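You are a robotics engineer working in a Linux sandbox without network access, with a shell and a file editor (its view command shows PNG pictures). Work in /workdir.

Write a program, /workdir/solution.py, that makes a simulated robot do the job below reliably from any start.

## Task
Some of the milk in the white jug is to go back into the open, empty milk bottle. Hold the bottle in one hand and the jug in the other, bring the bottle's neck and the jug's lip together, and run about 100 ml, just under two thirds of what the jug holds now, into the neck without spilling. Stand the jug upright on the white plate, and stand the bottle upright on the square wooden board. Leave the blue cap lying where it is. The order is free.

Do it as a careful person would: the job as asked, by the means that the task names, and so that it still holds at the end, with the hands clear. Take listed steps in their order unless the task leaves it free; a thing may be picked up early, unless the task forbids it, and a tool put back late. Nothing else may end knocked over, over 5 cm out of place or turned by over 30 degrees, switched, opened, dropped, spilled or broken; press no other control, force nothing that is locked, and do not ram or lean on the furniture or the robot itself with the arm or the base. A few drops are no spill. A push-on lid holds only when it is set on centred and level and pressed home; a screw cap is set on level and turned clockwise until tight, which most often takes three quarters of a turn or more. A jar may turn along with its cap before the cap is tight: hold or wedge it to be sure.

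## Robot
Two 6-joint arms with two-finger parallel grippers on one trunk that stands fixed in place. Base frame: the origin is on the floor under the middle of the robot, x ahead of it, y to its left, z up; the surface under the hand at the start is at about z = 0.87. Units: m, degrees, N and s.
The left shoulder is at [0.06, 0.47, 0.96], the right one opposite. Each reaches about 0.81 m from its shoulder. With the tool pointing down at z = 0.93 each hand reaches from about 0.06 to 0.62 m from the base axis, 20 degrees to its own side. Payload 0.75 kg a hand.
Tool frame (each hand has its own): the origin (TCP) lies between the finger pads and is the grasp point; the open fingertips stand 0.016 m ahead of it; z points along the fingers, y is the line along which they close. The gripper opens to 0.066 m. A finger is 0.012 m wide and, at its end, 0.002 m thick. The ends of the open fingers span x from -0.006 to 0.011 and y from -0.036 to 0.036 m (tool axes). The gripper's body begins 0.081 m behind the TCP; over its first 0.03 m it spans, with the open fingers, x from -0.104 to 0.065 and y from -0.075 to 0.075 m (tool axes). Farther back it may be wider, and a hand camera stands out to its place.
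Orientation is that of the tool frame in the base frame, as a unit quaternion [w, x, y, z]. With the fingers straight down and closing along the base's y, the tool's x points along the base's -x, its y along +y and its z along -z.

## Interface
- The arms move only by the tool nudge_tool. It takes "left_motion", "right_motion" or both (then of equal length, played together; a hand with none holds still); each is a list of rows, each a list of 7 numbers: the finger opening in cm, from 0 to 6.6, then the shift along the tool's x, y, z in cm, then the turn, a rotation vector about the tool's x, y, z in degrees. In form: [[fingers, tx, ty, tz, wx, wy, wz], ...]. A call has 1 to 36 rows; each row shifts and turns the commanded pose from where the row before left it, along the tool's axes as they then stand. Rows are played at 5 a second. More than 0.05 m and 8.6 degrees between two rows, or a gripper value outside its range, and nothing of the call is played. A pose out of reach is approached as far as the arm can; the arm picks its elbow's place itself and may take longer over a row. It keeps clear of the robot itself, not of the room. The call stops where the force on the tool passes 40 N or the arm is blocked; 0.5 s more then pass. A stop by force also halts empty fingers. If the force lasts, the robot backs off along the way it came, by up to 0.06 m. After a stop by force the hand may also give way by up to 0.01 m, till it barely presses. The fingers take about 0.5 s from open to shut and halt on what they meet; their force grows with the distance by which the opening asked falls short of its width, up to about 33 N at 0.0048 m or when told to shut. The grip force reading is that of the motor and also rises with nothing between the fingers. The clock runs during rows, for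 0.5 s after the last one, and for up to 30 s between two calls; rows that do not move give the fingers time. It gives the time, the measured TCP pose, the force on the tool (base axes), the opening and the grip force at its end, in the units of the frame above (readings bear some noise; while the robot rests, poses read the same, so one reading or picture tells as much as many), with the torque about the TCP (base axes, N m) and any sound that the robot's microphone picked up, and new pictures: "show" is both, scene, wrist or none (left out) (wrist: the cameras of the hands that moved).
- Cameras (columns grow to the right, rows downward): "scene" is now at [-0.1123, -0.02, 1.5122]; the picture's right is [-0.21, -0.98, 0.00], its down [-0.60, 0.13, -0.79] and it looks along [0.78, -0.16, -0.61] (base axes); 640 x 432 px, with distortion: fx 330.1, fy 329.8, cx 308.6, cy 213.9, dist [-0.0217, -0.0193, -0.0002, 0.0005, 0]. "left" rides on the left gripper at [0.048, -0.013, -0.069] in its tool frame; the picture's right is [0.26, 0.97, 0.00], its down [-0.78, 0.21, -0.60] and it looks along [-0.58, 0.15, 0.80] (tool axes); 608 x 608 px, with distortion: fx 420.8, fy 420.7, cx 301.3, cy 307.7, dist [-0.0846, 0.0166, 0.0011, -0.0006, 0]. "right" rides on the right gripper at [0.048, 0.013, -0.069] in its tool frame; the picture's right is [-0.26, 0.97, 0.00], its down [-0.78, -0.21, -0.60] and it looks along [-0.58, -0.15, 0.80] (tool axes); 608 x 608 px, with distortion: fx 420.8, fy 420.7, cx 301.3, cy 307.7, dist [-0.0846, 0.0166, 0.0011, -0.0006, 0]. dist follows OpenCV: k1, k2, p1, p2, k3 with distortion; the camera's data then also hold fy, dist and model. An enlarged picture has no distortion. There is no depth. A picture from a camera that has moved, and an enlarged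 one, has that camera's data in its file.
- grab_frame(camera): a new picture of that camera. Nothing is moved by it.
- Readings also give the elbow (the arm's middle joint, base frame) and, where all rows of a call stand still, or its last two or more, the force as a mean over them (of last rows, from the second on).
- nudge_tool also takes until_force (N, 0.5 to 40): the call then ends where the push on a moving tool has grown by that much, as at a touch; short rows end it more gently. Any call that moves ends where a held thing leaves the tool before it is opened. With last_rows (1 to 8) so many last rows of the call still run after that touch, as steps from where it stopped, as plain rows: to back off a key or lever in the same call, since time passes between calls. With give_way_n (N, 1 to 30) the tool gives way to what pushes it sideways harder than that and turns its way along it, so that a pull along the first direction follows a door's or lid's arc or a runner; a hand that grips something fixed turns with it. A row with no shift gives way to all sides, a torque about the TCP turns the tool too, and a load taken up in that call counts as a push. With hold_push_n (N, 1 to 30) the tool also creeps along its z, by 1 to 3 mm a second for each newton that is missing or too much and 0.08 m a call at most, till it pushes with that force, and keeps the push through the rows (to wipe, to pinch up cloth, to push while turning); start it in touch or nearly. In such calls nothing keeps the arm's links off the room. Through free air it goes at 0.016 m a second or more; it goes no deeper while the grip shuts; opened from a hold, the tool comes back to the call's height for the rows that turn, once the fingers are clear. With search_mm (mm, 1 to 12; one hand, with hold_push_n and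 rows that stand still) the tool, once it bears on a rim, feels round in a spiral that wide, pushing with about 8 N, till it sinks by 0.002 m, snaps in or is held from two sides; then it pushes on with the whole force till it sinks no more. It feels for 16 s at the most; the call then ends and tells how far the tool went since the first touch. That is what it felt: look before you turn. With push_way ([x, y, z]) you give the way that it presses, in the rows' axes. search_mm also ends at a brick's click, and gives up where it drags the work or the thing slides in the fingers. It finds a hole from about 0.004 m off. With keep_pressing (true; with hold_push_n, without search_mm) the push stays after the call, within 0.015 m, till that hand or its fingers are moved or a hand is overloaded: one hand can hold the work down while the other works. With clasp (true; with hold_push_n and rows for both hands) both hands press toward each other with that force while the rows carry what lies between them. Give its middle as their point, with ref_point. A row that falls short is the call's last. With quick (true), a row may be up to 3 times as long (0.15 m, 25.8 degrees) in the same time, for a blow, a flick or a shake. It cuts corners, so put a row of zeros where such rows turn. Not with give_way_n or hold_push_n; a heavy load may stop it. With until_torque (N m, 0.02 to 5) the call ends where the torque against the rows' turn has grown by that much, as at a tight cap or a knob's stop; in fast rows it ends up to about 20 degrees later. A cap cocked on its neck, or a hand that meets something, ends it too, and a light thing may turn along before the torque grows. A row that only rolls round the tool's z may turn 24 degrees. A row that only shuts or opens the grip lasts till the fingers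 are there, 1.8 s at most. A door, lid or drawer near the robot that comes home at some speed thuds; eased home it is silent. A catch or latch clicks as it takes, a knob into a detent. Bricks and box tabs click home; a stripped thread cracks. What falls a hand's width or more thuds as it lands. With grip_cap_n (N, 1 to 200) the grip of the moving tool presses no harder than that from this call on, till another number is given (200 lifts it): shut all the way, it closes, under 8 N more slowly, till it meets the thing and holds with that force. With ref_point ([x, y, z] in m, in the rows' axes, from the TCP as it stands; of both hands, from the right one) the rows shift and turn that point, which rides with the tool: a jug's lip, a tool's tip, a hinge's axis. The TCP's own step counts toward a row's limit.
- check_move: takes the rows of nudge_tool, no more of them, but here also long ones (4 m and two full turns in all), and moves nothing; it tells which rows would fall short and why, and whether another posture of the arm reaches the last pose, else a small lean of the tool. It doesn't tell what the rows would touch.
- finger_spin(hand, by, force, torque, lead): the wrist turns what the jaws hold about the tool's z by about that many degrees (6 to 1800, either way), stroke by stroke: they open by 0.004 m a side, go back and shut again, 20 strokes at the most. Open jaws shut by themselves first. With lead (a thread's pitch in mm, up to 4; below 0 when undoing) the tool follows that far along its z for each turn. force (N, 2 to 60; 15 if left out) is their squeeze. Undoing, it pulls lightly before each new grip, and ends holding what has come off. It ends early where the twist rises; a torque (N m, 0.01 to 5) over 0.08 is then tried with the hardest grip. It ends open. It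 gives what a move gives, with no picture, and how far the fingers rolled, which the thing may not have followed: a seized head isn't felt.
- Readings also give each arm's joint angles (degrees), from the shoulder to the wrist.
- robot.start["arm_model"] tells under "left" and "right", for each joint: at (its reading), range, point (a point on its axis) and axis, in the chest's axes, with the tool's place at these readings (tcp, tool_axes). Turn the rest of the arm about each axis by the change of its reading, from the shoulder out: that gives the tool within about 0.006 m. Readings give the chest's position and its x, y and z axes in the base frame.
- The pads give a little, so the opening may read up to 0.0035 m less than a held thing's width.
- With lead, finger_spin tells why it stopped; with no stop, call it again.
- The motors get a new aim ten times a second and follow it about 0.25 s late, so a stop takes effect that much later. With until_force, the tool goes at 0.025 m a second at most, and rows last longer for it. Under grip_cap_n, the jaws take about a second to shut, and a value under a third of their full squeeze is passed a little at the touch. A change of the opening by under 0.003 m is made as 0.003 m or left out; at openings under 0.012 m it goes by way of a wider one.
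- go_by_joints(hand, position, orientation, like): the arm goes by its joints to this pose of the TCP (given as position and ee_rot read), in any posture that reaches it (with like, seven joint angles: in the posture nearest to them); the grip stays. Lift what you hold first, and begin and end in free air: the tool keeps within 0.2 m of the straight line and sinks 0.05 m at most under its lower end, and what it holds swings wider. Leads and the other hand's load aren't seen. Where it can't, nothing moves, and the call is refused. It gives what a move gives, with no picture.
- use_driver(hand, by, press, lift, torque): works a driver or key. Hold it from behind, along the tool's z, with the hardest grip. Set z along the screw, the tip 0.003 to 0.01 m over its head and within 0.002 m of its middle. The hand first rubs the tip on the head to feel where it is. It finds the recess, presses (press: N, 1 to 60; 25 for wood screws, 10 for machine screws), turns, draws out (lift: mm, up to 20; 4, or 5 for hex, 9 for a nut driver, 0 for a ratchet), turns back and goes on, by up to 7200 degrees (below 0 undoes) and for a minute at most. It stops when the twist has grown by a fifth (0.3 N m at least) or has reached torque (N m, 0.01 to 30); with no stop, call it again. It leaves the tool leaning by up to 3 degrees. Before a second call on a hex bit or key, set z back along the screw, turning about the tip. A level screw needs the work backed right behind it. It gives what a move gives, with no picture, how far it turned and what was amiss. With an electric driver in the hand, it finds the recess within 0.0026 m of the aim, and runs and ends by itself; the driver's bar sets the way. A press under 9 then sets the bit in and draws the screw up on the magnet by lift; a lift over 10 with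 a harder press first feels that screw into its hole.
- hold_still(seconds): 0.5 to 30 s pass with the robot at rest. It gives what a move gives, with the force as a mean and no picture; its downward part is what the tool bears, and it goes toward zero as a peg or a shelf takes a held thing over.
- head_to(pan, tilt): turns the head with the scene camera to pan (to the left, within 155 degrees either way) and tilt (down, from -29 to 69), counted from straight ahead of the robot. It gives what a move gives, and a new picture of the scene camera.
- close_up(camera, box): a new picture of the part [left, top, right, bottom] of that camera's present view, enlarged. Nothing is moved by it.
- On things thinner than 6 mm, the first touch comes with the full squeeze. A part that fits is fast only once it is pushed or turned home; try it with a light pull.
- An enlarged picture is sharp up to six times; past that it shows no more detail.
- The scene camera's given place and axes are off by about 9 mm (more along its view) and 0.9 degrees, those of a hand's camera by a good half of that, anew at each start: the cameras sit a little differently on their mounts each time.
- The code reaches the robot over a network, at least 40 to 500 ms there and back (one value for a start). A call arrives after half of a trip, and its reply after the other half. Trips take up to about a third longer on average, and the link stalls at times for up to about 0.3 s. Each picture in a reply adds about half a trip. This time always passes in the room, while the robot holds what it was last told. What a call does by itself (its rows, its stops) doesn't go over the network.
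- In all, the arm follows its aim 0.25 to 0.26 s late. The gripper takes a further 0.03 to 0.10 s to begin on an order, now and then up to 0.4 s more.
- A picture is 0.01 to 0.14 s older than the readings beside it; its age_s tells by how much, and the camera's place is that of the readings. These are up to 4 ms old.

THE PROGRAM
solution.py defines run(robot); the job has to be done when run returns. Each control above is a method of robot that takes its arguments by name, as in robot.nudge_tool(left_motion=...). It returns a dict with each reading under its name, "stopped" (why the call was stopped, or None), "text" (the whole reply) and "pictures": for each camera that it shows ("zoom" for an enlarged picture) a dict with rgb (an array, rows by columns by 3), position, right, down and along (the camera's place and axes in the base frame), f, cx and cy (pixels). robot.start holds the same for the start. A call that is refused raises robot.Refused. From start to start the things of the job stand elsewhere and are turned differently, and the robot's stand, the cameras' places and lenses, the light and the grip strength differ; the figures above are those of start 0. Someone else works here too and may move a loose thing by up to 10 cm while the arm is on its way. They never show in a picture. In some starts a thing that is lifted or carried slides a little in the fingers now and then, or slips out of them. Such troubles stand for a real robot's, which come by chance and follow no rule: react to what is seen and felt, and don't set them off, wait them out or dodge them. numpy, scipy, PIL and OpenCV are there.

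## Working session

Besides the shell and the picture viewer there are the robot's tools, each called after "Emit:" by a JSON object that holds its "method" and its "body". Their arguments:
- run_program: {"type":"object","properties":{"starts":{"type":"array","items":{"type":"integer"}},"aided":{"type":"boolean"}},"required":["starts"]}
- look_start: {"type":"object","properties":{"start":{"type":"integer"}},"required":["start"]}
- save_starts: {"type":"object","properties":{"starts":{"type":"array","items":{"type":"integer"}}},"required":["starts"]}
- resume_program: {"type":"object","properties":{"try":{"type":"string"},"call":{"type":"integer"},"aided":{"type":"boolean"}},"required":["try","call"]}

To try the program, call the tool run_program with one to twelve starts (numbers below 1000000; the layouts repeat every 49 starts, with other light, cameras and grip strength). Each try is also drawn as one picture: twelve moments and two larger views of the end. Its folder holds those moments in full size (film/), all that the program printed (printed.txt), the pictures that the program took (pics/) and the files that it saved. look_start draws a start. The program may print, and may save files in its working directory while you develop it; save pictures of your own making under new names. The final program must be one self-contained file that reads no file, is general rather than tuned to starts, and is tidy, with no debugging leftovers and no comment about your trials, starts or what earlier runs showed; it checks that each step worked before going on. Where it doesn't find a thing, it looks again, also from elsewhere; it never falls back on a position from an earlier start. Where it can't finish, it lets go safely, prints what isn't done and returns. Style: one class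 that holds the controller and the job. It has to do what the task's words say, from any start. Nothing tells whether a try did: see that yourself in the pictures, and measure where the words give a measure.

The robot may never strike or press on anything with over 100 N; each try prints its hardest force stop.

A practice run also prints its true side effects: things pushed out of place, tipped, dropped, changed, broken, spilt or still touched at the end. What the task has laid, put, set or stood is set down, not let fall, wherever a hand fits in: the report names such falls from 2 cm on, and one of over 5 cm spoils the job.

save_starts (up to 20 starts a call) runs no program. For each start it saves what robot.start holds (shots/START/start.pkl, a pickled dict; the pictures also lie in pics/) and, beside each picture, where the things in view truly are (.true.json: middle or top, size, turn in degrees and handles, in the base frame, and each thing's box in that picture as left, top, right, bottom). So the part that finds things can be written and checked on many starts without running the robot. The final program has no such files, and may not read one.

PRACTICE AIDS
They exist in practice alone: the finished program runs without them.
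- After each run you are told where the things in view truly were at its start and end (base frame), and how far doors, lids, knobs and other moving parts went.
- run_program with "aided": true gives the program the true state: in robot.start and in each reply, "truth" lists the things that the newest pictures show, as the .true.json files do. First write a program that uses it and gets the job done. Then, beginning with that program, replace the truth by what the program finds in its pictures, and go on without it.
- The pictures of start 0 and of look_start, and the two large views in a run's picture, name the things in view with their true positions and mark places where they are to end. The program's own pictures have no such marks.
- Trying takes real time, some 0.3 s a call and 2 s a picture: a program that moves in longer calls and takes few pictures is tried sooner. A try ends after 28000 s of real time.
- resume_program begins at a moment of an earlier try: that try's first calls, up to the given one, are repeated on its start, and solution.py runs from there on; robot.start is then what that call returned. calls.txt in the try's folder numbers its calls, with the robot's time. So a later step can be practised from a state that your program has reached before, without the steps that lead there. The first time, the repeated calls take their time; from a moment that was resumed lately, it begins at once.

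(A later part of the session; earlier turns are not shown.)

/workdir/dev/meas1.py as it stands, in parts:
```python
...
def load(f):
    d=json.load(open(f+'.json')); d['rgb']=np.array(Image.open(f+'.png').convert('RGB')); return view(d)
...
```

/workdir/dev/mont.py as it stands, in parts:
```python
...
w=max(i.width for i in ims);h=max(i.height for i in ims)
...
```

```bash
cd /workdir && cat vis.py && cat solution.py && cat dev/cfg.py
```

```text
import numpy as np, cv2
from scipy.spatial.transform import Rotation as Rot
from scipy.ndimage import gaussian_filter1d
Z=np.array([0,0,1.0])
def unit(v): v=np.asarray(v,float); return v/np.linalg.norm(v,axis=-1,keepdims=True)
def view(pic):
    v=dict(pic); v['R']=Rot.from_matrix(np.column_stack([pic['right'],pic['down'],pic['along']])).as_matrix()
    v['log']=np.log(pic['rgb'].astype(np.float32)+6); v['eye']=np.array(pic['position'],float); return v
def project(v,P):
    d=(np.asarray(P)-v['eye'])@v['R']; z=np.maximum(d[...,2],1e-3); x,y=d[...,0]/z,d[...,1]/z
    k=v.get('dist')
    if k is not None:
        r2=np.minimum(x*x+y*y,1.8); s=1+k[0]*r2+k[1]*r2**2
        x,y=x*s+2*k[2]*x*y+k[3]*(r2+2*x*x),y*s+k[2]*(r2+2*y*y)+2*k[3]*x*y
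    return np.stack([v['cx']+v['f']*x,v['cy']+v.get('fy',v['f'])*y],-1)
def rays(v,uv):
    K=np.array([[v['f'],0,v['cx']],[0,v.get('fy',v['f']),v['cy']],[0,0,1]])
    k=v.get('dist'); xy=cv2.undistortPoints(np.asarray(uv,float).reshape(-1,1,2),K,np.zeros(5) if k is None else np.array(k))[:,0]
    return unit(np.c_[xy,np.ones(len(xy))]@v['R'].T)
def sample(img,uv):
    uv=uv.astype(np.float32); s=uv.shape[:-1]; uv=uv.reshape(s[0],-1,2)
    return cv2.remap(img,uv[...,0],uv[...,1],cv2.INTER_LINEAR,borderMode=cv2.BORDER_REPLICATE).reshape(s+img.shape[2:])
def circle(r,z,a):
    return np.c_[r*np.cos(a),r*np.sin(a),np.full(len(a),z)],np.c_[-np.sin(a),np.cos(a),0*a]
def draw(v,curves,col=(0,255,0),img=None):
    img=v['rgb'].copy() if img is None else img
    for u in project(v,curves).reshape(-1,2):
        if np.abs(u).max()<5000: cv2.circle(img,tuple(int(round(a*8)) for a in u),6,col,-1,cv2.LINE_AA,3)
    return img
def profiles(v,P,T,w,blur=1.0,step=0.5):
    uv=project(v,P); t=unit(project(v,P+1e-4*T)-uv); n=np.c_[t[:,1],-t[:,0]]
    s=np.arange(-w,w+1e-6,step)
    I=np.mean([sample(v['log'],uv[:,None]+s[None,:,None]*n[:,None]+k*t[:,None]) for k in (-3,-2,-1,0,1,2,3)],0)
    g=gaussian_filter1d(I,blur/step,axis=1,order=1,mode='nearest')/step
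    H,W=v['log'].shape[:2]; ok=(uv[:,0]>3)&(uv[:,0]<W-4)&(uv[:,1]>3)&(uv[:,1]<H-4)
    return uv,n,s,g,ok
def align(v,model,x0,sig,widths=(20,6,3),seed=0):
    "model(x, x_ref) -> P,T ; x_ref fixes which points are used"
    rng=np.random.default_rng(seed); x=np.array(x0,float); sig=np.array(sig,float)
    for w in widths:
        xr=x.copy(); P,T=model(x,xr); blur=max(1.0,w/12); step=blur/2
        uv,n,s,g,ok=profiles(v,P,T,w,blur,step); m=np.linalg.norm(g,axis=2)*blur; m[~ok]=0
        Jm=np.column_stack([((project(v,model(x+e*sig*1e-3,xr)[0])-uv)*n).sum(1)*1e3 for e in np.eye(len(x))])
        off=(x-x0)/sig; sc=m/(m+0.03); sc[:,[0,-1]]=0
        if w>3:
            C=np.linalg.inv(np.eye(len(x))+Jm[ok].T@Jm[ok]/ok.sum()/(w/3)**2); mu=np.zeros(len(x))
            for it in range(10):
                d=rng.multivariate_normal(mu,C,2500); d[0]=mu
                idx=np.clip(np.rint((d@Jm.T-s[0])/step).astype(int),0,len(s)-1)
                S=sc[np.arange(len(P)),idx].sum(1)-0.5*((d+off)**2).sum(1)
                e=d[np.argsort(-S)[:50]]; mu=e[:10].mean(0); C=np.cov(e.T)*1.0+0.1*C
        else: mu=np.zeros(len(x))
        pk=(m[:,1:-1]>=m[:,:-2])&(m[:,1:-1]>m[:,2:]); den=np.minimum(m[:,:-2]-2*m[:,1:-1]+m[:,2:],-1e-9)
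        at=s[1:-1]+step*0.5*(m[:,:-2]-m[:,2:])/den
        for it in range(6):
            W=pk*sc[:,1:-1]**2/(1+((at-(Jm@mu)[:,None])/blur)**2)**2; k=W.argmax(1); i=np.arange(len(P)); wt=W[i,k]; r=np.where(wt>0,at[i,k],0)
            A=Jm.T@(Jm*wt[:,None])/blur**2+np.eye(len(x)); mu=np.linalg.solve(A,Jm.T@(wt*r)/blur**2-off)
        x=x+mu*sig
    res=r-Jm@mu
    return x,dict(score=wt[ok].mean(),res=res,wt=wt,ok=ok,sd=np.sqrt(np.diag(np.linalg.inv(A)))*sig)
def frame(x):
    return x[:3],Rot.from_rotvec([x[3],x[4],0]).as_matrix()
def hd(y): return np.array([np.cos(np.radians(y)),np.sin(np.radians(y)),0])
def search(score,x0,sig,n=4000,its=8):
    rng=np.random.default_rng(0); mu=np.array(x0,float); C=np.diag(np.square(sig))
    for it in range(its):
        d=rng.multivariate_normal(mu,C,n); d[0]=mu; S=score(d); e=d[np.argsort(-S)[:40]]; mu=e[0]; C=np.cov(e.T)+0.1*C
    return mu,S.max()
def fingers(w):
    P=[];T=[]
    for s in(-1,1):
        a=np.array([0.0086,s*(w/2+0.0025),0.015]); b=np.array([0.0086,s*w/2,0.015]); c=np.array([-0.001,s*w/2,0.015])
        for o,d,t,k in((a,np.array([0.215,s*0.398,-1]),np.linspace(0.0015,0.02,14),-1),(b,c-b,np.linspace(0.15,0.85,10),1),(c,np.array([-0.358,s*0.096,-1]),np.linspace(0.0015,0.03,14),1)):
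            P.append(o+t[:,None]*d);T.append(np.tile(unit(d)*k*s,(len(t),1)))
    return np.vstack(P),np.vstack(T)
def calibrate(pic,p,R,w):
    v=view(pic); v['eye']=R.T@(v['eye']-p); v['R']=R.T@v['R']
    P,T=fingers(w); N=unit(np.cross(T,P-v['eye']))
    g=cv2.GaussianBlur(np.log(pic['rgb'].max(2)+6.0).astype(np.float32),(0,0),2); g=np.minimum(g,np.percentile(g,70)-0.4)
    def score(d):
        a=sample(g,project(v,P+0.0015*N-d[:,None])); b=sample(g,project(v,P-0.0015*N-d[:,None]))
        return np.tanh(SGN*(a-b)/0.4).mean(1)-0.002*((d/0.004)**2).sum(1)
    d,s=search(score,np.zeros(3),[0.005]*3)
    def model(x,xr):
        Q=Rot.from_rotvec(x[3:]).as_matrix(); return (P-v['eye']-x[:3])@Q+v['eye'],T@Q
    x,info=align(v,model,np.r_[d,0,0,0],[0.004]*3+[0.005]*3,widths=(15,6,3))
    Q=Rot.from_rotvec(x[3:]).as_matrix()
    return v['eye']+x[:3],Q@v['R'],x,info['score'],s
SGN=-1
HANDLE=np.array([(0.047,-0.0225),(0.066,-0.0222),(0.0745,-0.0265),(0.0785,-0.035),(0.0785,-0.080),(0.0755,-0.088),(0.069,-0.0935),(0.047,-0.101)])
def jug_outline(eye,handle=True,H=HANDLE,hr=0.0052):
    "in the jug's frame: origin in the middle of the rim, x to the handle"
    a0=np.arctan2(eye[1],eye[0]); d=np.hypot(eye[0],eye[1]); h=np.arccos(min(0.049/d,1))
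    a=np.linspace(0,2*np.pi,72,endpoint=False); near=np.cos(a-a0)>np.cos(h); parts=[]
    if eye[2]>0.004: parts+=[circle(0.049,0,a),circle(0.046,0,a)]
    else: parts.append(circle(0.049,0,a[near]))
    if h>0.45:
        b=a0+np.linspace(-h+0.3,h-0.3,30)
        parts.append(circle(0.0462,-0.126,b if eye[2]>-0.128 else 2*a0-b+np.pi))
        t=np.linspace(0.05,0.9,25); r=0.049-0.0018*t
        for sg in(-1,1): parts.append((np.c_[r*np.cos(a0+sg*h),r*np.sin(a0+sg*h),-0.13*t],np.tile(Z,(25,1))))
    if handle:
        C=np.c_[H[:,0],0*H[:,0],H[:,1]]; L=np.r_[0,np.cumsum(np.linalg.norm(np.diff(C,axis=0),axis=1))]; s=np.linspace(0.008,L[-1]-0.008,24)
        f=lambda s:np.column_stack([np.interp(s,L,C[:,i]) for i in range(3)]); c=f(s); t=unit(f(s+0.004)-f(s-0.004)); n=unit(np.cross(t,eye-c))
        for sg in(-1,1):
            q=c+sg*hr*n; k=np.linspace(0,0.2,40)[:,None,None]; w=q+k*unit(eye-q)
            vis=~((np.hypot(w[...,0],w[...,1])<0.049)&(w[...,2]<0)&(w[...,2]>-0.13)).any(0)&(np.abs((t*unit(eye-c)).sum(1))<0.85)
            parts.append((q[vis],t[vis]))
    return np.vstack([q[0] for q in parts]),np.vstack([q[1] for q in parts])
def fit_pose(v,outline,p0,R0,sig,widths):
    "sig: 3 shifts, 3 turns (own axes)"
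    cache={}
    def model(x,xr):
        k=xr.tobytes()
        if k not in cache: cache[k]=outline((R0@Rot.from_rotvec(xr[3:]).as_matrix()).T@(v['eye']-p0-xr[:3]))
        P,T=cache[k]; R=R0@Rot.from_rotvec(x[3:]).as_matrix(); return p0+x[:3]+P@R.T,T@R.T
    x,info=align(v,model,np.zeros(6),sig,widths); info['P']=model(x,x)[0]
    return p0+x[:3],R0@Rot.from_rotvec(x[3:]).as_matrix(),info
def neck_outline(eye):
    a0=np.arctan2(eye[1],eye[0]); h=np.arccos(min(0.0175/np.hypot(eye[0],eye[1]),1)); parts=[circle(0.0175,0,np.linspace(0,2*np.pi,64,endpoint=False))]
    t=np.linspace(0.002,0.012,6)
    for sg in(-1,1): parts.append((np.c_[0*t+0.0175*np.cos(a0+sg*h),0*t+0.0175*np.sin(a0+sg*h),-t],np.tile(Z,(6,1))))
    return np.vstack([q[0] for q in parts]),np.vstack([q[1] for q in parts])
import sys,os
sys.path.insert(0,'/workdir')
from lib import *
def run(robot):
    b=Bot2(robot)
    B=b.truth['milk bottle']; Jg=b.truth['plastic water jug']
    jug=np.array([*Jg['centre'][:2],1.0])-0.0195*hd(Jg['yaw'])
    b.szoom(jug-0.06*Z,0.135); b.szoom(np.array([*B['centre'][:2],1.10]),0.1); b.szoom(np.array(B['centre']),0.22)
    b.szoom(np.array(b.truth['side plate']['centre']),0.14); b.szoom(np.array(b.truth['veneered panel']['centre']),0.16)
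    az=np.degrees(np.arctan2(jug[1]+0.47,jug[0]-0.06))
    b.move('right',jug+Z*0.075-hd(az)*0.035,toolR(az,90)); c=b.grab('right'); b.zoom('right',c,jug-Z*0.04,0.08)
    b.save()
import sys; sys.path.insert(0,'/workdir')
from lib import *
import itertools
np.set_printoptions(precision=0,suppress=True,linewidth=200)
d=pickle.load(open('shots/0/start.pkl','rb')); L=Arm(d,'left'); Rr=Arm(d,'right')
EYE=np.array([-0.1123,-0.02,1.5122])
def boxes(h):
    s=1 if h=='right' else -1
    return [((-.03,-.075,-.115),(.03,.075,-.081)),((-.104,-.025,-.125),(-.02,.025,-.07)),((-.035,-.04,-.23),(.035,.04,-.11)),((.035,s*.013-.013,-.095),(.066,s*.013+.013,-.069)),((-.022,-.045,-.081),(.022,.045,-.04)),((-.012,-.03,-.04),(.015,.03,-.0))]
def sdf(P,h,p,R):
    Q=(P-p)@R; return np.min([np.linalg.norm(np.maximum(0,np.maximum(np.array(a)-Q,Q-np.array(b))),axis=-1) for a,b in boxes(h)],0)
def pts(h,p,R):
    return np.vstack([np.array(list(itertools.product(*[np.linspace(a[i],b[i],4) for i in range(3)]))) for a,b in boxes(h)])@R.T+p
a=np.linspace(0,2*np.pi,24,endpoint=False)
def jugpose(neck,m,t):
    R=rot(hd(m+90),t)@rot(Z,m+180); return neck+Z*0.012-R@np.array([-0.047,0,0]),R
res=[]
for nx,ny,m,phi,lo,lp in itertools.product((0.36,0.42,0.48),(-0.08,0,0.08),(150,165,180,190,200),(20,30),(-15,15,25),(15,)):
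    neck=np.array([nx,ny,1.14]); G=toolR(90,phi); g=np.array([0.08,0,-0.05])
    az=np.degrees(np.arctan2(ny-0.47,nx-0.06)); Rl=toolR(az+lo,lp,180); pl=neck-Z*0.008
    q=np.array([40,0,90,60,40,-60.]); Q=[];ok=True
    for t in (30,45,60,70,84):
        jp,Rj=jugpose(neck,m,t); p,R=jp+Rj@g,Rj@G
        q,e=Rr.ik(p,R,q); Q.append(q); ok&=e<1e-3
    Q=np.array(Q)
    if not ok: continue
    jp,Rj=jugpose(neck,m,78); p,R=jp+Rj@g,Rj@G
    J_=np.vstack([np.c_[0.049*np.cos(a),0.049*np.sin(a),0*a+z] for z in (0,-0.04,-0.08,-0.13)])@Rj.T+jp
    c1=sdf(pts('right',p,R),'left',pl,Rl).min(); c2=sdf(J_[J_[:,2]>1.165],'left',pl,Rl).min()
    T=np.vstack([J_[:24],neck+0.0175*np.c_[np.cos(a),np.sin(a),0*a]]); S=T[:,None]+np.linspace(0.01,0.4,50)[None,:,None]*((EYE-T)/np.linalg.norm(EYE-T,axis=1)[:,None])[:,None]
    D=np.minimum(sdf(S,'right',p,R),sdf(S,'left',pl,Rl)).min(1); vr=(D[:24]>0.002).mean(); vn=(D[24:]>0.002).mean()
    res.append((nx,ny,m,phi,lo,c1,c2,vr,vn,np.abs(Q[2:,4]).min(),np.abs(Q[:,5]).max(),Q[0],Q[-1]))
res=[r for r in res if r[5]>0.03 and r[6]>0.015 and r[9]>17]
for r in sorted(res,key=lambda r:-(r[7]+r[8]+min(r[9],30)/60))[:22]: print('%.2f %.2f m%d phi%d lo%d clr %.3f %.3f vis %.2f %.2f q6 %.0f q7 %.0f'%r[:11],r[11],r[12])
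```

```bash
cd /workdir && cat dev/meas4.py dev/meas1.py dev/mont.py; python3 - <<'E'
import json,numpy as np
for s in range(49):
    t=json.load(open(f'shots/{s}/pics/000_scene.true.json'))
    t=t if isinstance(t,list) else t.get('things',t)
    d={e['name']:e for e in t}
    j=d['plastic water jug'];b=d['milk bottle'];p=d['side plate'];w=d['veneered panel']
    jy=(j['yaw']+180)%360-180
    jx=np.array(j['centre'][:2])-0.0184*np.array([np.cos(np.radians(jy)),np.sin(np.radians(jy))])
    print(s,'jug %.2f %.2f %4.0f'%(*jx,jy),'bot %.2f %.2f %4.0f'%(*b['centre'][:2],(b['yaw']+180)%360-180),'pl %.2f %.2f'%tuple(p['centre'][:2]),'bd %.2f %.2f'%tuple(w['centre'][:2]))
E
nproc; free -g
```

```text
import sys; sys.path.insert(0,'/workdir'); sys.path.insert(0,'/workdir/dev')
from meas2 import *; from lib import rot
from scipy.optimize import least_squares
def square(e):
    t=np.linspace(-0.07,0.07,20); P=[];T=[]
    for k in range(4):
        a=hd(90*k); b=hd(90*k+90); P.append(0.08*a+t[:,None]*b); T.append(np.tile(b,(20,1)))
        if a@e>0.08: P.append(0.08*a+t[:,None]*b-0.018*Z); T.append(T[-1])
    return np.vstack(P),np.vstack(T)
D=[];ims=[]
for s in (1,2,8,10,21,29,30,36):
    T={t['name']:t for t in json.load(open(f'shots/{s}/pics/000_scene.true.json'))['things']}; J=T['plastic water jug']; B=T['milk bottle']; Pl=T['side plate']; Bo=T['veneered panel']
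    f=f'runs/009_start{s}/pics/00%d_zoom'; v=load(f%1); jug=np.r_[J['centre'][:2],1.0]-0.0195*hd(J['yaw']); W=(80,30,10,5,3,3)
    pj,R,i=fit_pose(v,jug_outline,jug,rot(Z,J['yaw']),[.015]*3+[.02,.02,.03],W); yj=np.degrees(np.arctan2(R[1,0],R[0,0]))-J['yaw']
    pn,R,i2=fit_pose(load(f%2),neck_outline,np.r_[B['centre'][:2],1.113],np.eye(3),[.015]*3+[.01,.01,1e-5],W)
    v=load(f%4); pp,R,i3=fit_pose(v,lambda e:circle(0.1,0,np.linspace(0,6.283,100)),np.r_[Pl['centre'][:2],0.89],np.eye(3),[.015]*3+[.01,.01,1e-5],W); ims.append(cv2.resize(draw(v,i3['P']),(480,326)))
    v=load(f%5); pb,R,i4=fit_pose(v,square,np.r_[Bo['centre'][:2],0.888],rot(Z,Bo['yaw']),[.015]*3+[.01,.01,.02],W); ims.append(cv2.resize(draw(v,i4['P']),(480,326)))
    print(s,'%.2f %.2f %.2f %.2f'%(i['score'],i2['score'],i3['score'],i4['score']),'yaw err %.1f'%yj)
    D.append((v['eye'],np.array([pj,pn,pp,pb]),J,B,Pl,Bo))
def res(x):
    r=[]
    for k,(e,P,J,B,Pl,Bo) in enumerate(D):
        c=x[8+6*k:14+6*k]; Q=Rot.from_rotvec(c[3:]).as_matrix()
        W=e+c[:3]+((P-e)*np.r_[x[:3],1.0][:,None])@Q.T
        Tr=np.array([np.r_[J['centre'][:2],1.0]-x[3]*hd(J['yaw']),np.r_[B['centre'][:2],1.113+x[6]]+x[4]*hd(B['yaw'])+x[5]*hd(B['yaw']+90),np.r_[Pl['centre'][:2],0.89+x[7]],np.r_[Bo['centre'][:2],0.888]])
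        d=W-Tr; u=unit(Tr-e); al=(d*u).sum(1,keepdims=True); r+=[((d-al*u)/0.001).ravel(),al.ravel()/0.003,c[:3]/0.015,c[3:]/0.01]
    return np.concatenate(r+[x[6:8]/0.002])
o=least_squares(res,np.r_[1,1,1,0.0195,0,0,0,0,np.zeros(48)],loss='soft_l1'); print(o.x[:8],o.cost); print(o.x[8:].reshape(-1,6))
Image.fromarray(np.vstack([np.hstack(ims[:4]),np.hstack(ims[4:8])])).save('dev/v.png')
import sys; sys.path.insert(0,'/workdir')
from vis import *; import pickle, json
from PIL import Image
np.set_printoptions(precision=4,suppress=True,linewidth=200)
def load(f):
    d=json.load(open(f+'.json')); d['rgb']=np.array(Image.open(f+'.png').convert('RGB')); return view(d)
def hd(y): return np.array([np.cos(np.radians(y)),np.sin(np.radians(y)),0])
if __name__=='__main__':
  out=[]
  for f,c,yaw in [('runs/006_start20/pics/002_zoom',[0.442,-0.303],-162),('runs/006_start20/pics/034_zoom',[0.442,-0.303],-162),('runs/005_start0/pics/002_zoom',[0.352,-0.271],56),('runs/005_start0/pics/005_right',[0.352,-0.271],56),('runs/006_start20/pics/022_right',[0.442,-0.303],-162),('runs/006_start20/pics/016_left',[0.442,-0.303],-162)]:
    v=load(f)
    def model(x,xr):
        p,R=frame(x); pr,Rr=frame(xr); e=Rr.T@(v['eye']-pr); a0=np.arctan2(e[1],e[0]); h=np.arccos(0.049/np.hypot(e[0],e[1]))
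        ri,rb,zb=x[5:8]
        a=np.linspace(0,2*np.pi,80,endpoint=False); parts=[circle(0.049,0,a),circle(ri,0,a),circle(rb-0.001,zb,a0+np.linspace(-h+0.3,h-0.3,30))]
        t=np.linspace(0.05,0.9,25)
        for sg in(-1,1): 
            r=0.049+(rb-0.049)*t; parts.append((np.c_[r*np.cos(a0+sg*h),r*np.sin(a0+sg*h),-0.13*t],np.tile(Z,(25,1))))
        return p+np.vstack([q[0] for q in parts])@R.T,np.vstack([q[1] for q in parts])@R.T
    p=np.r_[c,1.0]-0.0195*hd(yaw)
    x,info=align(v,model,np.r_[p,0,0,0.046,0.049,-0.128],[0.015]*3+[0.05]*2+[0.0005,0.001,0.001],widths=(80,30,10,5,3,3))
    print(f,x[:3]-p,np.degrees(x[3:5]),x[5:],info['score'])
    out.append(draw(v,model(x,x)[0]))
  M=np.zeros((2*608,3*640,3),np.uint8)
  for i,o in enumerate(out): M[(i//3)*608:(i//3)*608+o.shape[0],(i%3)*640:(i%3)*640+o.shape[1]]=o
  Image.fromarray(M).save('dev/v.png')
import sys
from PIL import Image, ImageDraw
# usage: mont.py out cols scale files...
out,cols,sc=sys.argv[1],int(sys.argv[2]),float(sys.argv[3]); fs=sys.argv[4:]
ims=[Image.open(f).convert('RGB') for f in fs]
ims=[i.resize((int(i.width*sc),int(i.height*sc)),Image.LANCZOS) for i in ims]
w=max(i.width for i in ims);h=max(i.height for i in ims)
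M=Image.new('RGB',(w*cols,h*((len(ims)+cols-1)//cols)))
for k,(i,f) in enumerate(zip(ims,fs)):
    ImageDraw.Draw(i).text((3,3),f.split('/')[-1],fill='yellow')
    M.paste(i,((k%cols)*w,(k//cols)*h))
M.save(out)
0 jug 0.34 -0.29   56 bot 0.48 -0.00  132 pl 0.58 -0.23 bd 0.47 0.25
1 jug 0.35 -0.11 -123 bot 0.59 0.10  109 pl 0.60 -0.12 bd 0.38 0.33
2 jug 0.47 -0.28  103 bot 0.41 0.06  169 pl 0.66 -0.12 bd 0.46 0.34
3 jug 0.45 -0.27   78 bot 0.55 0.10  -46 pl 0.67 -0.12 bd 0.53 0.29
4 jug 0.39 -0.32   35 bot 0.51 -0.08   25 pl 0.67 -0.30 bd 0.54 0.18
5 jug 0.49 -0.14 -107 bot 0.42 0.02  -18 pl 0.67 -0.20 bd 0.39 0.21
6 jug 0.36 -0.28  175 bot 0.33 -0.04   64 pl 0.61 -0.31 bd 0.37 0.18
7 jug 0.40 -0.31   71 bot 0.53 -0.09  103 pl 0.62 -0.30 bd 0.43 0.12
8 jug 0.37 -0.21  -99 bot 0.49 -0.04   85 pl 0.67 -0.12 bd 0.46 0.31
9 jug 0.41 -0.35  116 bot 0.52 -0.15 -164 pl 0.73 -0.30 bd 0.43 0.12
10 jug 0.36 -0.23  106 bot 0.41 0.07 -130 pl 0.62 -0.10 bd 0.42 0.32
11 jug 0.37 -0.20   74 bot 0.53 -0.07  -67 pl 0.61 -0.28 bd 0.42 0.19
12 jug 0.36 -0.40   -3 bot 0.53 -0.12 -105 pl 0.58 -0.32 bd 0.40 0.08
13 jug 0.32 -0.32   50 bot 0.52 -0.01   24 pl 0.60 -0.24 bd 0.41 0.30
14 jug 0.35 -0.26   -3 bot 0.47 -0.01  -21 pl 0.61 -0.19 bd 0.39 0.22
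15 jug 0.44 -0.29  106 bot 0.39 0.04   -8 pl 0.62 -0.15 bd 0.36 0.30
16 jug 0.39 -0.23  -42 bot 0.45 -0.03  -15 pl 0.68 -0.15 bd 0.38 0.24
17 jug 0.43 -0.15  -98 bot 0.44 0.00  -95 pl 0.61 -0.14 bd 0.42 0.21
18 jug 0.47 -0.31  148 bot 0.38 0.05  -99 pl 0.67 -0.17 bd 0.47 0.23
19 jug 0.36 -0.17  -13 bot 0.47 0.11  -69 pl 0.66 -0.13 bd 0.47 0.34
20 jug 0.46 -0.30 -162 bot 0.51 -0.01 -164 pl 0.66 -0.22 bd 0.49 0.22
21 jug 0.41 -0.14   85 bot 0.33 0.14  -18 pl 0.60 -0.09 bd 0.39 0.41
22 jug 0.42 -0.25  -71 bot 0.38 -0.07   -9 pl 0.62 -0.19 bd 0.42 0.27
23 jug 0.42 -0.30  174 bot 0.34 -0.04   12 pl 0.62 -0.20 bd 0.36 0.21
24 jug 0.32 -0.19   16 bot 0.44 0.03   96 pl 0.57 -0.20 bd 0.35 0.22
25 jug 0.33 -0.27   -8 bot 0.43 -0.07  151 pl 0.62 -0.21 bd 0.48 0.15
26 jug 0.46 -0.22  142 bot 0.49 0.09  -94 pl 0.66 -0.10 bd 0.55 0.26
27 jug 0.35 -0.22   11 bot 0.54 -0.06 -155 pl 0.64 -0.28 bd 0.45 0.14
28 jug 0.43 -0.22  135 bot 0.44 -0.03  -20 pl 0.66 -0.06 bd 0.40 0.27
29 jug 0.36 -0.26  -86 bot 0.45 -0.10 -106 pl 0.62 -0.21 bd 0.40 0.27
30 jug 0.45 -0.31  -88 bot 0.53 0.07  176 pl 0.66 -0.17 bd 0.52 0.24
31 jug 0.43 -0.18   30 bot 0.56 0.15 -154 pl 0.66 -0.05 bd 0.39 0.46
32 jug 0.38 -0.25  -27 bot 0.52 0.04  108 pl 0.61 -0.20 bd 0.36 0.23
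33 jug 0.40 -0.23  -28 bot 0.41 -0.04   -2 pl 0.62 -0.12 bd 0.49 0.25
34 jug 0.37 -0.20  -60 bot 0.49 0.05   47 pl 0.62 -0.16 bd 0.40 0.25
35 jug 0.40 -0.18  -76 bot 0.45 0.07  -79 pl 0.62 -0.08 bd 0.40 0.33
36 jug 0.33 -0.21   75 bot 0.47 0.03   67 pl 0.58 -0.16 bd 0.47 0.26
37 jug 0.47 -0.15  114 bot 0.43 0.03  168 pl 0.66 -0.07 bd 0.47 0.29
38 jug 0.43 -0.16  122 bot 0.47 0.20  -20 pl 0.64 -0.17 bd 0.41 0.44
39 jug 0.46 -0.23 -157 bot 0.54 0.08   43 pl 0.66 -0.14 bd 0.44 0.31
40 jug 0.43 -0.19  148 bot 0.41 0.12  -18 pl 0.64 -0.12 bd 0.41 0.35
41 jug 0.38 -0.31   45 bot 0.50 -0.08   33 pl 0.64 -0.28 bd 0.38 0.13
42 jug 0.39 -0.25  126 bot 0.54 -0.01  125 pl 0.61 -0.25 bd 0.41 0.18
43 jug 0.40 -0.20   66 bot 0.49 -0.01  102 pl 0.63 -0.22 bd 0.46 0.19
44 jug 0.42 -0.30   43 bot 0.50 -0.00   89 pl 0.70 -0.11 bd 0.55 0.22
45 jug 0.42 -0.14  -54 bot 0.52 0.15 -167 pl 0.69 -0.09 bd 0.53 0.37
46 jug 0.37 -0.23  -85 bot 0.52 0.01  159 pl 0.62 -0.21 bd 0.46 0.29
47 jug 0.44 -0.01  119 bot 0.51 0.18 -152 pl 0.62 -0.02 bd 0.41 0.38
48 jug 0.45 -0.25   11 bot 0.59 0.09 -109 pl 0.72 -0.18 bd 0.46 0.30
2
               total        used        free      shared  buff/cache   available
Mem:               3           0           3           0           0           3
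Swap:              0           0           0
```

View /workdir/start0/pics/000_scene.png

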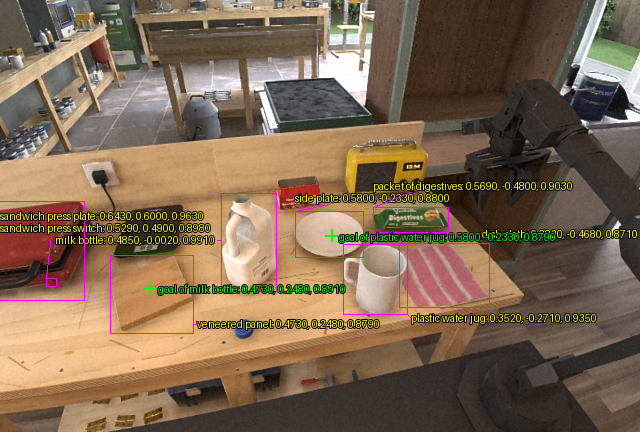

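```bash
cd /workdir && ls runs/008_start20 runs/006_start20 | head -60; cat runs/008_start20/calls.txt | cut -c1-150 | head -40; python3 - <<'E'
import pickle
d=pickle.load(open('runs/008_start20/log.pkl','rb'))
for r in d[-3:]:
    print(r['text'][:1500]); print(r.get('truth'))
E
```

```text
runs/006_start20:
calls.txt
film
film.png
log.pkl
pics
printed.txt
solution.py

runs/008_start20:
calls.txt
d01_top.png
d02_pre.png
d03_pinched.png
d04_spinched.png
d05_slifted.png
d06_sturned.png
d07_turned.png
d08_sdown.png
d09_sfree.png
d10_far.png
d11_near.png
d12_in.png
d13_loop.png
d14_sloop.png
d15_slift.png
d16_lift.png
d17_slift2.png
d18_swait.png
d19_sroll.png
d20_sroll.png
d21_rolled.png
film
film.png
log.pkl
pics
printed.txt
solution.py
1 2.7 s nudge_tool
2 3.6 s nudge_tool
3 3.7 s grab_frame
4 5.2 s nudge_tool
5 6.2 s nudge_tool
6 6.3 s grab_frame
7 8.0 s nudge_tool
8 8.8 s nudge_tool
9 9.7 s nudge_tool
10 11.5 s nudge_tool
11 11.6 s grab_frame
12 11.8 s close_up
13 13.5 s nudge_tool
14 14.3 s nudge_tool
15 14.4 s close_up
16 18.3 s nudge_tool
17 19.2 s nudge_tool
18 19.3 s close_up
19 19.7 s grab_frame
20 21.2 s nudge_tool
21 22.1 s nudge_tool
22 22.2 s close_up
23 24.5 s nudge_tool
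24 25.8 s nudge_tool
25 25.9 s close_up
26 30.0 s nudge_tool
27 30.8 s nudge_tool
28 30.9 s grab_frame
29 32.9 s nudge_tool
30 33.7 s nudge_tool
31 33.8 s grab_frame
32 35.6 s nudge_tool
33 36.4 s nudge_tool
34 36.6 s grab_frame
35 38.6 s nudge_tool
36 38.7 s grab_frame
37 38.9 s close_up
38 40.7 s nudge_tool
39 41.6 s nudge_tool
40 41.7 s close_up
time: 60.0
left_position: [0.2999, 0.4704, 1.158]
left_ee_rot: [-0.005, 0.0, 1.0, -0.001]
left_wrist_force: [-0.3, 0.1, -0.5]
left_torque: [0.02, -0.02, -0.03]
left_width: 0.0659
left_gripper_force: 0.0
left_joint angles: [-0.2, -19.2, 0.0, 90.8, 0.1, 109.1, -0.2]
left_elbow: [0.018, 0.4698, 1.2628]
right_position: [0.5173, -0.3648, 1.1006]
right_ee_rot: [0.551, -0.358, 0.716, -0.236]
right_wrist_force: [10.8, 1.4, 0.0]
right_torque: [0.03, 0.12, 0.27]
right_width: 0.0103
right_gripper_force: 33.0
right_joint angles: [19.4, -10.8, 0.0, 122.0, -105.0, 15.9, 60.4]
right_elbow: [0.0621, -0.469, 1.2662]
right joints allow a turn about the tool's z of: [110.0, -240.0]
chest position: [0.0001, -0.0002, 0.9599]
chest axes: [[1.0, 0.0, 0.0], [0.0, 1.0, 0.0], [0.0, 0.0, 1.0]]
head pan, tilt: [-11.8, 33.5]
[{'name': 'milk bottle', 'centre': [0.508, -0.015, 0.991], 'size': [0.118, 0.092, 0.243], 'yaw': -164.0, 'tilt': 0, 'foot_top_z': [0.87, 1.113], 'handles': [[0.466, -0.027, 1.017]]}, {'name': 'plastic water jug', 'centre': [0.498, -0.324, 1.047], 'size': [0.137, 0.098, 0.13], 'yaw': -62.0, 'tilt': 51, 'foot_top_z': [0.95, 1.144], 'handles': [[0.512, -0.352, 1.1]]}, {'name': 'side plate', 'centre': [0.662, -0.219, 0.88], 'size': [0.2, 0.197, 0.02], 'yaw': -91.0, 'tilt': 0, 'foot_top_z': [0.87, 0.89]}, {'name': 'veneered panel', 'centre': [0.491, 0.219, 0.879], 'size': [0.16, 0.16, 0.018], 'yaw': 134.0, 'tilt': 0, 'foot_top_z': [0.87, 0.888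]}, {'name': 'packet of digestives', 'centre': [0.619, -0.58, 0.903], 'size': [0.215, 0.064, 0.067], 'yaw': -100.0, 'tilt': 2, 'foot_top_z': [0.869, 0.938]}, {'name': 'dish cloth', 'centre': [0.432, -0.568, 0.871], 'corners': [[0.338, -0.66, 0.871], [0.526, -0.667, 0.871], [0.532, -0.479, 0.871], [0.344, -0.472, 0.871]], 'top_z': 0.872, 'own_corners': [[0.526, -0.667, 0.871], [0.532, -0.479, 0.871], [0.344, -0.472, 0.871], [0.338, -0.66, 0.871]], 'lies_open': 1.0}, {'name': 'lid', 'centre': [0.37, -0.07, 0.877], 'size': [0.042, 0.042, 0.014], 'yaw': 90.0, 'tilt': 0, 'foot_top_z': [0.87, 0.884]}, {'name': 'sandwich press switch', 'centre': [0.579, 0.39, 0.898], 'handles': [[0.577, 0.39, 0.891]], 'moves': 'turns', 'axis': [0.0, -1.0, 0.0], 'pivot': [0.581, 0.39, 0.898], 'now': -7.0, 'shut_open': [-7.0, 7.0]}, {'name': 'tea box', 'centre': [0.82, -0.175, 0.909], 'size': [0.14, 0.066, 0.078], 'yaw': -90.0, 'tilt': 0, 'foot_top_z': [0.87, 0.948]}, {'name': 'radio volume knob', 'centre': [0.776, -0.628, 0.926], 'handles': [[0.775, -0.628, 0.926]], 'moves': 'turns', 'axis': [1.0, -0.09, 0.0], 'pivot': [0.785, -0.629, 0.926], 'now': 0.0, 'shut_open': [0.0, 270.0]}, {'name': 'radio', 'centre': [0.832, -0.581, 0.966], 'size': [0.26, 0.086, 0.192], 'yaw': -95.0, 'tilt': 0, 'foot_top_z': [0.87, 1.062], 'handles': [[0.832, -0.581, 1.054]]}, {'name': 'sandwich press plate', 'centre': [0.693, 0.5, 0.963], 'handles': [[0.533, 0.5, 0.955]], 'moves': 'turns', 'axis': [0.0, 1.0, 0.0], 'pivot': [0.834, 0.5, 0.941], 'now': -0.0, 'shut_open': [0.0, 100.0]}, {'name': 'radio tuning knob', 'centre': [0.772, -0.675, 0.926], 'handles': [[0.771, -0.675, 0.926]], 'moves': 'turns', 'axis': [1.0, -0.09, 0.0], 'pivot': [0.781, -0.676, 0.926], 'now': 0.0, 'shut_open': [0.0, 270.0]}]
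5.54 times; it has an f, cx and cy of its own
[{'name': 'milk bottle', 'centre': [0.508, -0.015, 0.991], 'size': [0.118, 0.092, 0.243], 'yaw': -164.0, 'tilt': 0, 'foot_top_z': [0.87, 1.113], 'handles': [[0.466, -0.027, 1.017]]}, {'name': 'plastic water jug', 'centre': [0.498, -0.324, 1.047], 'size': [0.137, 0.098, 0.13], 'yaw': -62.0, 'tilt': 51, 'foot_top_z': [0.95, 1.144], 'handles': [[0.512, -0.352, 1.1]]}, {'name': 'side plate', 'centre': [0.662, -0.219, 0.88], 'size': [0.2, 0.197, 0.02], 'yaw': -91.0, 'tilt': 0, 'foot_top_z': [0.87, 0.89]}, {'name': 'veneered panel', 'centre': [0.491, 0.219, 0.879], 'size': [0.16, 0.16, 0.018], 'yaw': 134.0, 'tilt': 0, 'foot_top_z': [0.87, 0.888]}, {'name': 'packet of digestives', 'centre': [0.619, -0.58, 0.903], 'size': [0.215, 0.064, 0.067], 'yaw': -100.0, 'tilt': 2, 'foot_top_z': [0.869, 0.938]}, {'name': 'dish cloth', 'centre': [0.432, -0.568, 0.871], 'corners': [[0.338, -0.66, 0.871], [0.526, -0.667, 0.871], [0.532, -0.479, 0.871], [0.344, -0.472, 0.871]], 'top_z': 0.872, 'own_corners': [[0.526, -0.667, 0.871], [0.532, -0.479, 0.871], [0.344, -0.472, 0.871], [0.338, -0.66, 0.871]], 'lies_open': 1.0}, {'name': 'lid', 'centre': [0.37, -0.07, 0.877], 'size': [0.042, 0.042, 0.014], 'yaw': 90.0, 'tilt': 0, 'foot_top_z': [0.87, 0.884]}, {'name': 'sandwich press switch', 'centre': [0.579, 0.39, 0.898], 'handles': [[0.577, 0.39, 0.891]], 'moves': 'turns', 'axis': [0.0, -1.0, 0.0], 'pivot': [0.581, 0.39, 0.898], 'now': -7.0, 'shut_open': [-7.0, 7.0]}, {'name': 'tea box', 'centre': [0.82, -0.175, 0.909], 'size': [0.14, 0.066, 0.078], 'yaw': -90.0, 'tilt': 0, 'foot_top_z': [0.87, 0.948]}, {'name': 'radio volume knob', 'centre': [0.776, -0.628, 0.926], 'handles': [[0.775, -0.628, 0.926]], 'moves': 'turns', 'axis': [1.0, -0.09, 0.0], 'pivot':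 [0.785, -0.629, 0.926], 'now': 0.0, 'shut_open': [0.0, 270.0]}, {'name': 'radio', 'centre': [0.832, -0.581, 0.966], 'size': [0.26, 0.086, 0.192], 'yaw': -95.0, 'tilt': 0, 'foot_top_z': [0.87, 1.062], 'handles': [[0.832, -0.581, 1.054]]}, {'name': 'sandwich press plate', 'centre': [0.693, 0.5, 0.963], 'handles': [[0.533, 0.5, 0.955]], 'moves': 'turns', 'axis': [0.0, 1.0, 0.0], 'pivot': [0.834, 0.5, 0.941], 'now': -0.0, 'shut_open': [0.0, 100.0]}, {'name': 'radio tuning knob', 'centre': [0.772, -0.675, 0.926], 'handles': [[0.771, -0.675, 0.926]], 'moves': 'turns', 'axis': [1.0, -0.09, 0.0], 'pivot': [0.781, -0.676, 0.926], 'now': 0.0, 'shut_open': [0.0, 270.0]}]
taken
[{'name': 'milk bottle', 'centre': [0.508, -0.015, 0.991], 'size': [0.118, 0.092, 0.243], 'yaw': -164.0, 'tilt': 0, 'foot_top_z': [0.87, 1.113], 'handles': [[0.466, -0.027, 1.017]]}, {'name': 'plastic water jug', 'centre': [0.498, -0.324, 1.046], 'size': [0.137, 0.098, 0.13], 'yaw': -62.0, 'tilt': 51, 'foot_top_z': [0.949, 1.143], 'handles': [[0.512, -0.352, 1.1]]}, {'name': 'side plate', 'centre': [0.662, -0.219, 0.88], 'size': [0.2, 0.197, 0.02], 'yaw': -91.0, 'tilt': 0, 'foot_top_z': [0.87, 0.89]}, {'name': 'veneered panel', 'centre': [0.491, 0.219, 0.879], 'size': [0.16, 0.16, 0.018], 'yaw': 134.0, 'tilt': 0, 'foot_top_z': [0.87, 0.888]}, {'name': 'packet of digestives', 'centre': [0.619, -0.58, 0.903], 'size': [0.215, 0.064, 0.067], 'yaw': -100.0, 'tilt': 2, 'foot_top_z': [0.869, 0.938]}, {'name': 'dish cloth', 'centre': [0.432, -0.568, 0.871], 'corners': [[0.338, -0.66, 0.871], [0.526, -0.667, 0.871], [0.532, -0.479, 0.871], [0.344, -0.472, 0.871]], 'top_z': 0.872, 'own_corners': [[0.526, -0.667, 0.871], [0.532, -0.479, 0.871], [0.344, -0.472, 0.871], [0.338, -0.66, 0.871]], 'lies_open': 1.0}, {'name':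 'lid', 'centre': [0.37, -0.07, 0.877], 'size': [0.042, 0.042, 0.014], 'yaw': 90.0, 'tilt': 0, 'foot_top_z': [0.87, 0.884]}, {'name': 'sandwich press switch', 'centre': [0.579, 0.39, 0.898], 'handles': [[0.577, 0.39, 0.891]], 'moves': 'turns', 'axis': [0.0, -1.0, 0.0], 'pivot': [0.581, 0.39, 0.898], 'now': -7.0, 'shut_open': [-7.0, 7.0]}, {'name': 'tea box', 'centre': [0.82, -0.175, 0.909], 'size': [0.14, 0.066, 0.078], 'yaw': -90.0, 'tilt': 0, 'foot_top_z': [0.87, 0.948]}, {'name': 'radio volume knob', 'centre': [0.776, -0.628, 0.926], 'handles': [[0.775, -0.628, 0.926]], 'moves': 'turns', 'axis': [1.0, -0.09, 0.0], 'pivot': [0.785, -0.629, 0.926], 'now': 0.0, 'shut_open': [0.0, 270.0]}, {'name': 'radio', 'centre': [0.832, -0.581, 0.966], 'size': [0.26, 0.086, 0.192], 'yaw': -95.0, 'tilt': 0, 'foot_top_z': [0.87, 1.062], 'handles': [[0.832, -0.581, 1.054]]}, {'name': 'sandwich press plate', 'centre': [0.693, 0.5, 0.963], 'handles': [[0.533, 0.5, 0.955]], 'moves': 'turns', 'axis': [0.0, 1.0, 0.0], 'pivot': [0.834, 0.5, 0.941], 'now': -0.0, 'shut_open': [0.0, 100.0]}, {'name': 'radio tuning knob', 'centre': [0.772, -0.675, 0.926], 'handles': [[0.771, -0.675, 0.926]], 'moves': 'turns', 'axis': [1.0, -0.09, 0.0], 'pivot': [0.781, -0.676, 0.926], 'now': 0.0, 'shut_open': [0.0, 270.0]}]
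```

```bash
cd /workdir && cat runs/008_start20/solution.py; cat runs/006_start20/solution.py; python3 dev/mont.py dev/v.png 3 0.8 runs/008_start20/d10_far.png runs/008_start20/d11_near.png runs/008_start20/d12_in.png runs/008_start20/d13_loop.png runs/008_start20/d21_rolled.png runs/008_start20/d20_sroll.png
```

```text
import sys,os
sys.path.insert(0,'/workdir')
from lib import *
np.set_printoptions(precision=4,suppress=True,linewidth=200)
def run(robot):
    b=Bot2(robot); L=b.arm['left']; Rr=b.arm['right']
    B=b.truth['milk bottle']; Jg=b.truth['plastic water jug']
    jug=np.array([*Jg['centre'][:2],1.0])-0.0195*hd(Jg['yaw']); Rj=rot(Z,Jg['yaw'])
    def tr(): t=b.truth['plastic water jug']; return t['centre'],t['yaw'],t['tilt']
    def sfit(tag,p,R,sig=[.012]*3+[.06]*3):
        v=b.szoom(p-0.05*R[:,2],0.15); j3,R3,i=fit_pose(v,jug_outline,p,R,sig,(80,30,10,5,3)); b.dump(v,i['P'],'s'+tag); pt,Rt=b.pose('right')
        print(tag,'scene',j3,'tilt %.1f'%tilt(R3),'sc %.2f'%i['score'],'in hand',Rt.T@(j3-pt),Rt.T@R3[:,2],tr(),b.s['right_width']); return j3,R3
    def hfit(tag,p,R,sig,w):
        v=b.look('right'); p,R,i=fit_pose(v,jug_outline,p,R,sig,w); b.dump(v,i['P'],tag); print(tag,'hand',p-jug,'tilt %.1f'%tilt(R),'sc %.2f'%i['score'],i['sd']); return p,R
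    az=np.degrees(np.arctan2(jug[1]+0.47,jug[0]-0.06))
    G=toolR(az,90); b.f['right']=6.6
    b.move('right',jug+Z*0.07-hd(az)*0.03,G,fix=1)
    jp,Rj=hfit('top',jug,Rj,[.012]*3+[.05]*3,(100,60,30,10,5,3))
    Rv=Rot.align_vectors([Rj[:,2]],[Z])[0].as_matrix()
    pin=hd(az+90); G=Rv@G; b.f['right']=3.5
    b.move('right',jp+Rv@(pin*0.0475+Z*0.035)-G[:,0]*0.003,G,fix=1)
    jp,Rj=hfit('pre',jp,Rj,[.004]*3+[.02]*3,(30,10,5,3))
    b.move('right',jp+Rv@(pin*0.0475-Z*0.012)-G[:,0]*0.003,G,step=0.015,fix=2)
    b.grip('right',0,5); b.show('pinch','right'); b.dump(b.look('right'),None,'pinched')
    j,R=sfit('pinched',jug,rot(Z,Jg['yaw']))
    p,G=b.pose('right'); hp,hR=G.T@(j-p),G.T@R
    b.move('right',p+Z*0.03,step=0.01,fix=1); p1,G1=b.pose('right'); sfit('lifted',p1+G1@hp,G1@hR)
    Q=rot(Z,100); b.move('right',j+Z*0.03+Q@(p-j),Q@G,ref=hp,fix=1); p1,G1=b.pose('right'); sfit('turned',p1+G1@hp,G1@hR); b.dump(b.look('right'),None,'turned')
    b.move('right',j+Q@(p-j),Q@G,step=0.008,fix=1); p1,G1=b.pose('right'); sfit('down',p1+G1@hp,G1@hR)
    b.grip('right',3.5,4); b.move('right',p1+Z*0.07); jug,Rj=sfit('free',p1+G1@hp,G1@hR); 
    yaw=np.degrees(np.arctan2(Rj[1,0],Rj[0,0])); Rj=rot(Z,yaw); jp=jug
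    G=toolR(90,30); g=np.array([0.080,0,-0.050]); b.f['right']=6.6
    b.move('right',jp+Rj@(g-G[:,2]*0.14+[-0.06,0,0.03]),Rj@G,fix=1)
    jp,Rj=hfit('far',jp,Rj,[.012]*3+[.05]*3,(100,60,30,10,5,3)); b.f['right']=3.0
    b.move('right',jp+Rj@(g-G[:,2]*0.05-G[:,0]*0.003),Rj@G,fix=2)
    jp,Rj=hfit('near',jp,Rj,[.005]*3+[.02]*3,(40,10,5,3))
    b.move('right',jp+Rj@(g-G[:,0]*0.003+G[:,2]*0.002),Rj@G,step=0.012,fix=2)
    hfit('in',jp,Rj,[.003]*3+[.01]*3,(20,10,5,3))
    b.grip('right',0,5); b.show('loop','right'); b.dump(b.look('right'),None,'loop')
    j,R=sfit('loop',jug,rot(Z,yaw)); p,G=b.pose('right'); hp,hR=G.T@(j-p),G.T@R
    def chk(tag):
        nonlocal hp,hR
        p,G=b.pose('right'); j,R=sfit(tag,p+G@hp,G@hR); hp,hR=G.T@(j-p),G.T@R; return j,R
    b.move('right',p+Z*0.04,step=0.01,fix=1); chk('lift'); b.dump(b.look('right'),None,'lift')
    b.move('right',p+Z*0.14,step=0.02,fix=1); j,R=chk('lift2')
    b.upd(robot.hold_still(seconds=10)); j,R=chk('wait')
    for k in range(2):
        p,G=b.pose('right'); b.move('right',p,rot(R[:,1],-25)@G,ang=4); j,R=chk('roll'); b.show('roll','right')
    b.dump(b.look('right'),None,'rolled')
    b.save()
import sys,os
print(os.getcwd(),os.listdir('.'))
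sys.path.insert(0,'/workdir')
from lib import *
np.set_printoptions(precision=4,suppress=True,linewidth=200)
def run(robot):
    b=Bot(robot); L=Arm(robot.start,'left'); Rr=Arm(robot.start,'right')
    B=b.truth['milk bottle']; Jg=b.truth['plastic water jug']
    neck=np.array([*B['centre'][:2],1.107]); jug=np.array([*Jg['centre'][:2],0.935])-0.0195*hd(Jg['yaw'])
    sc=robot.start['pictures']['scene']
    b.zoom('scene',sc,neck,0.1); b.zoom('scene',sc,jug,0.125)
    az=np.degrees(np.arctan2(neck[1]-0.47,neck[0]-0.06))
    R=toolR(az-15,15,180)
    q,e=L.ik(neck-R[:,2]*0.22,R,[-az,0,110,60,30,110]); print(q,e)
    b.joints('left',L,q); b.show('pre','left')
    for d in (0.22,0.12,0.05):
        b.move('left',neck-R[:,2]*d,R,fix=2); c=b.grab('left'); b.show('d%.2f'%d,'left','milk bottle')
        b.zoom('left',c,neck,0.05)
    b.grab('scene'); b.zoom('scene',sc,neck,0.1)
    # right: look at the jug from the side and from above
    az=np.degrees(np.arctan2(jug[1]+0.47,jug[0]-0.06))
    R=toolR(az,90)
    b.move('right',jug+Z*0.13-hd(az)*0.03,R,fix=1); c=b.grab('right'); b.show('top','right'); b.zoom('right',c,jug,0.075)
    b.move('right',jug+Z*0.13-hd(az)*0.15,toolR(az,60))
    hp=jug+hd(Jg['yaw'])*0.082+Z*0.03
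    R=toolR(Jg['yaw']+180,30)
    for d in (0.10,0.04):
        b.move('right',hp-R[:,2]*d,R,fix=1); c=b.grab('right'); b.show('side','right')
    b.grab('scene'); b.zoom('scene',sc,hp,0.125)
    b.save()
```

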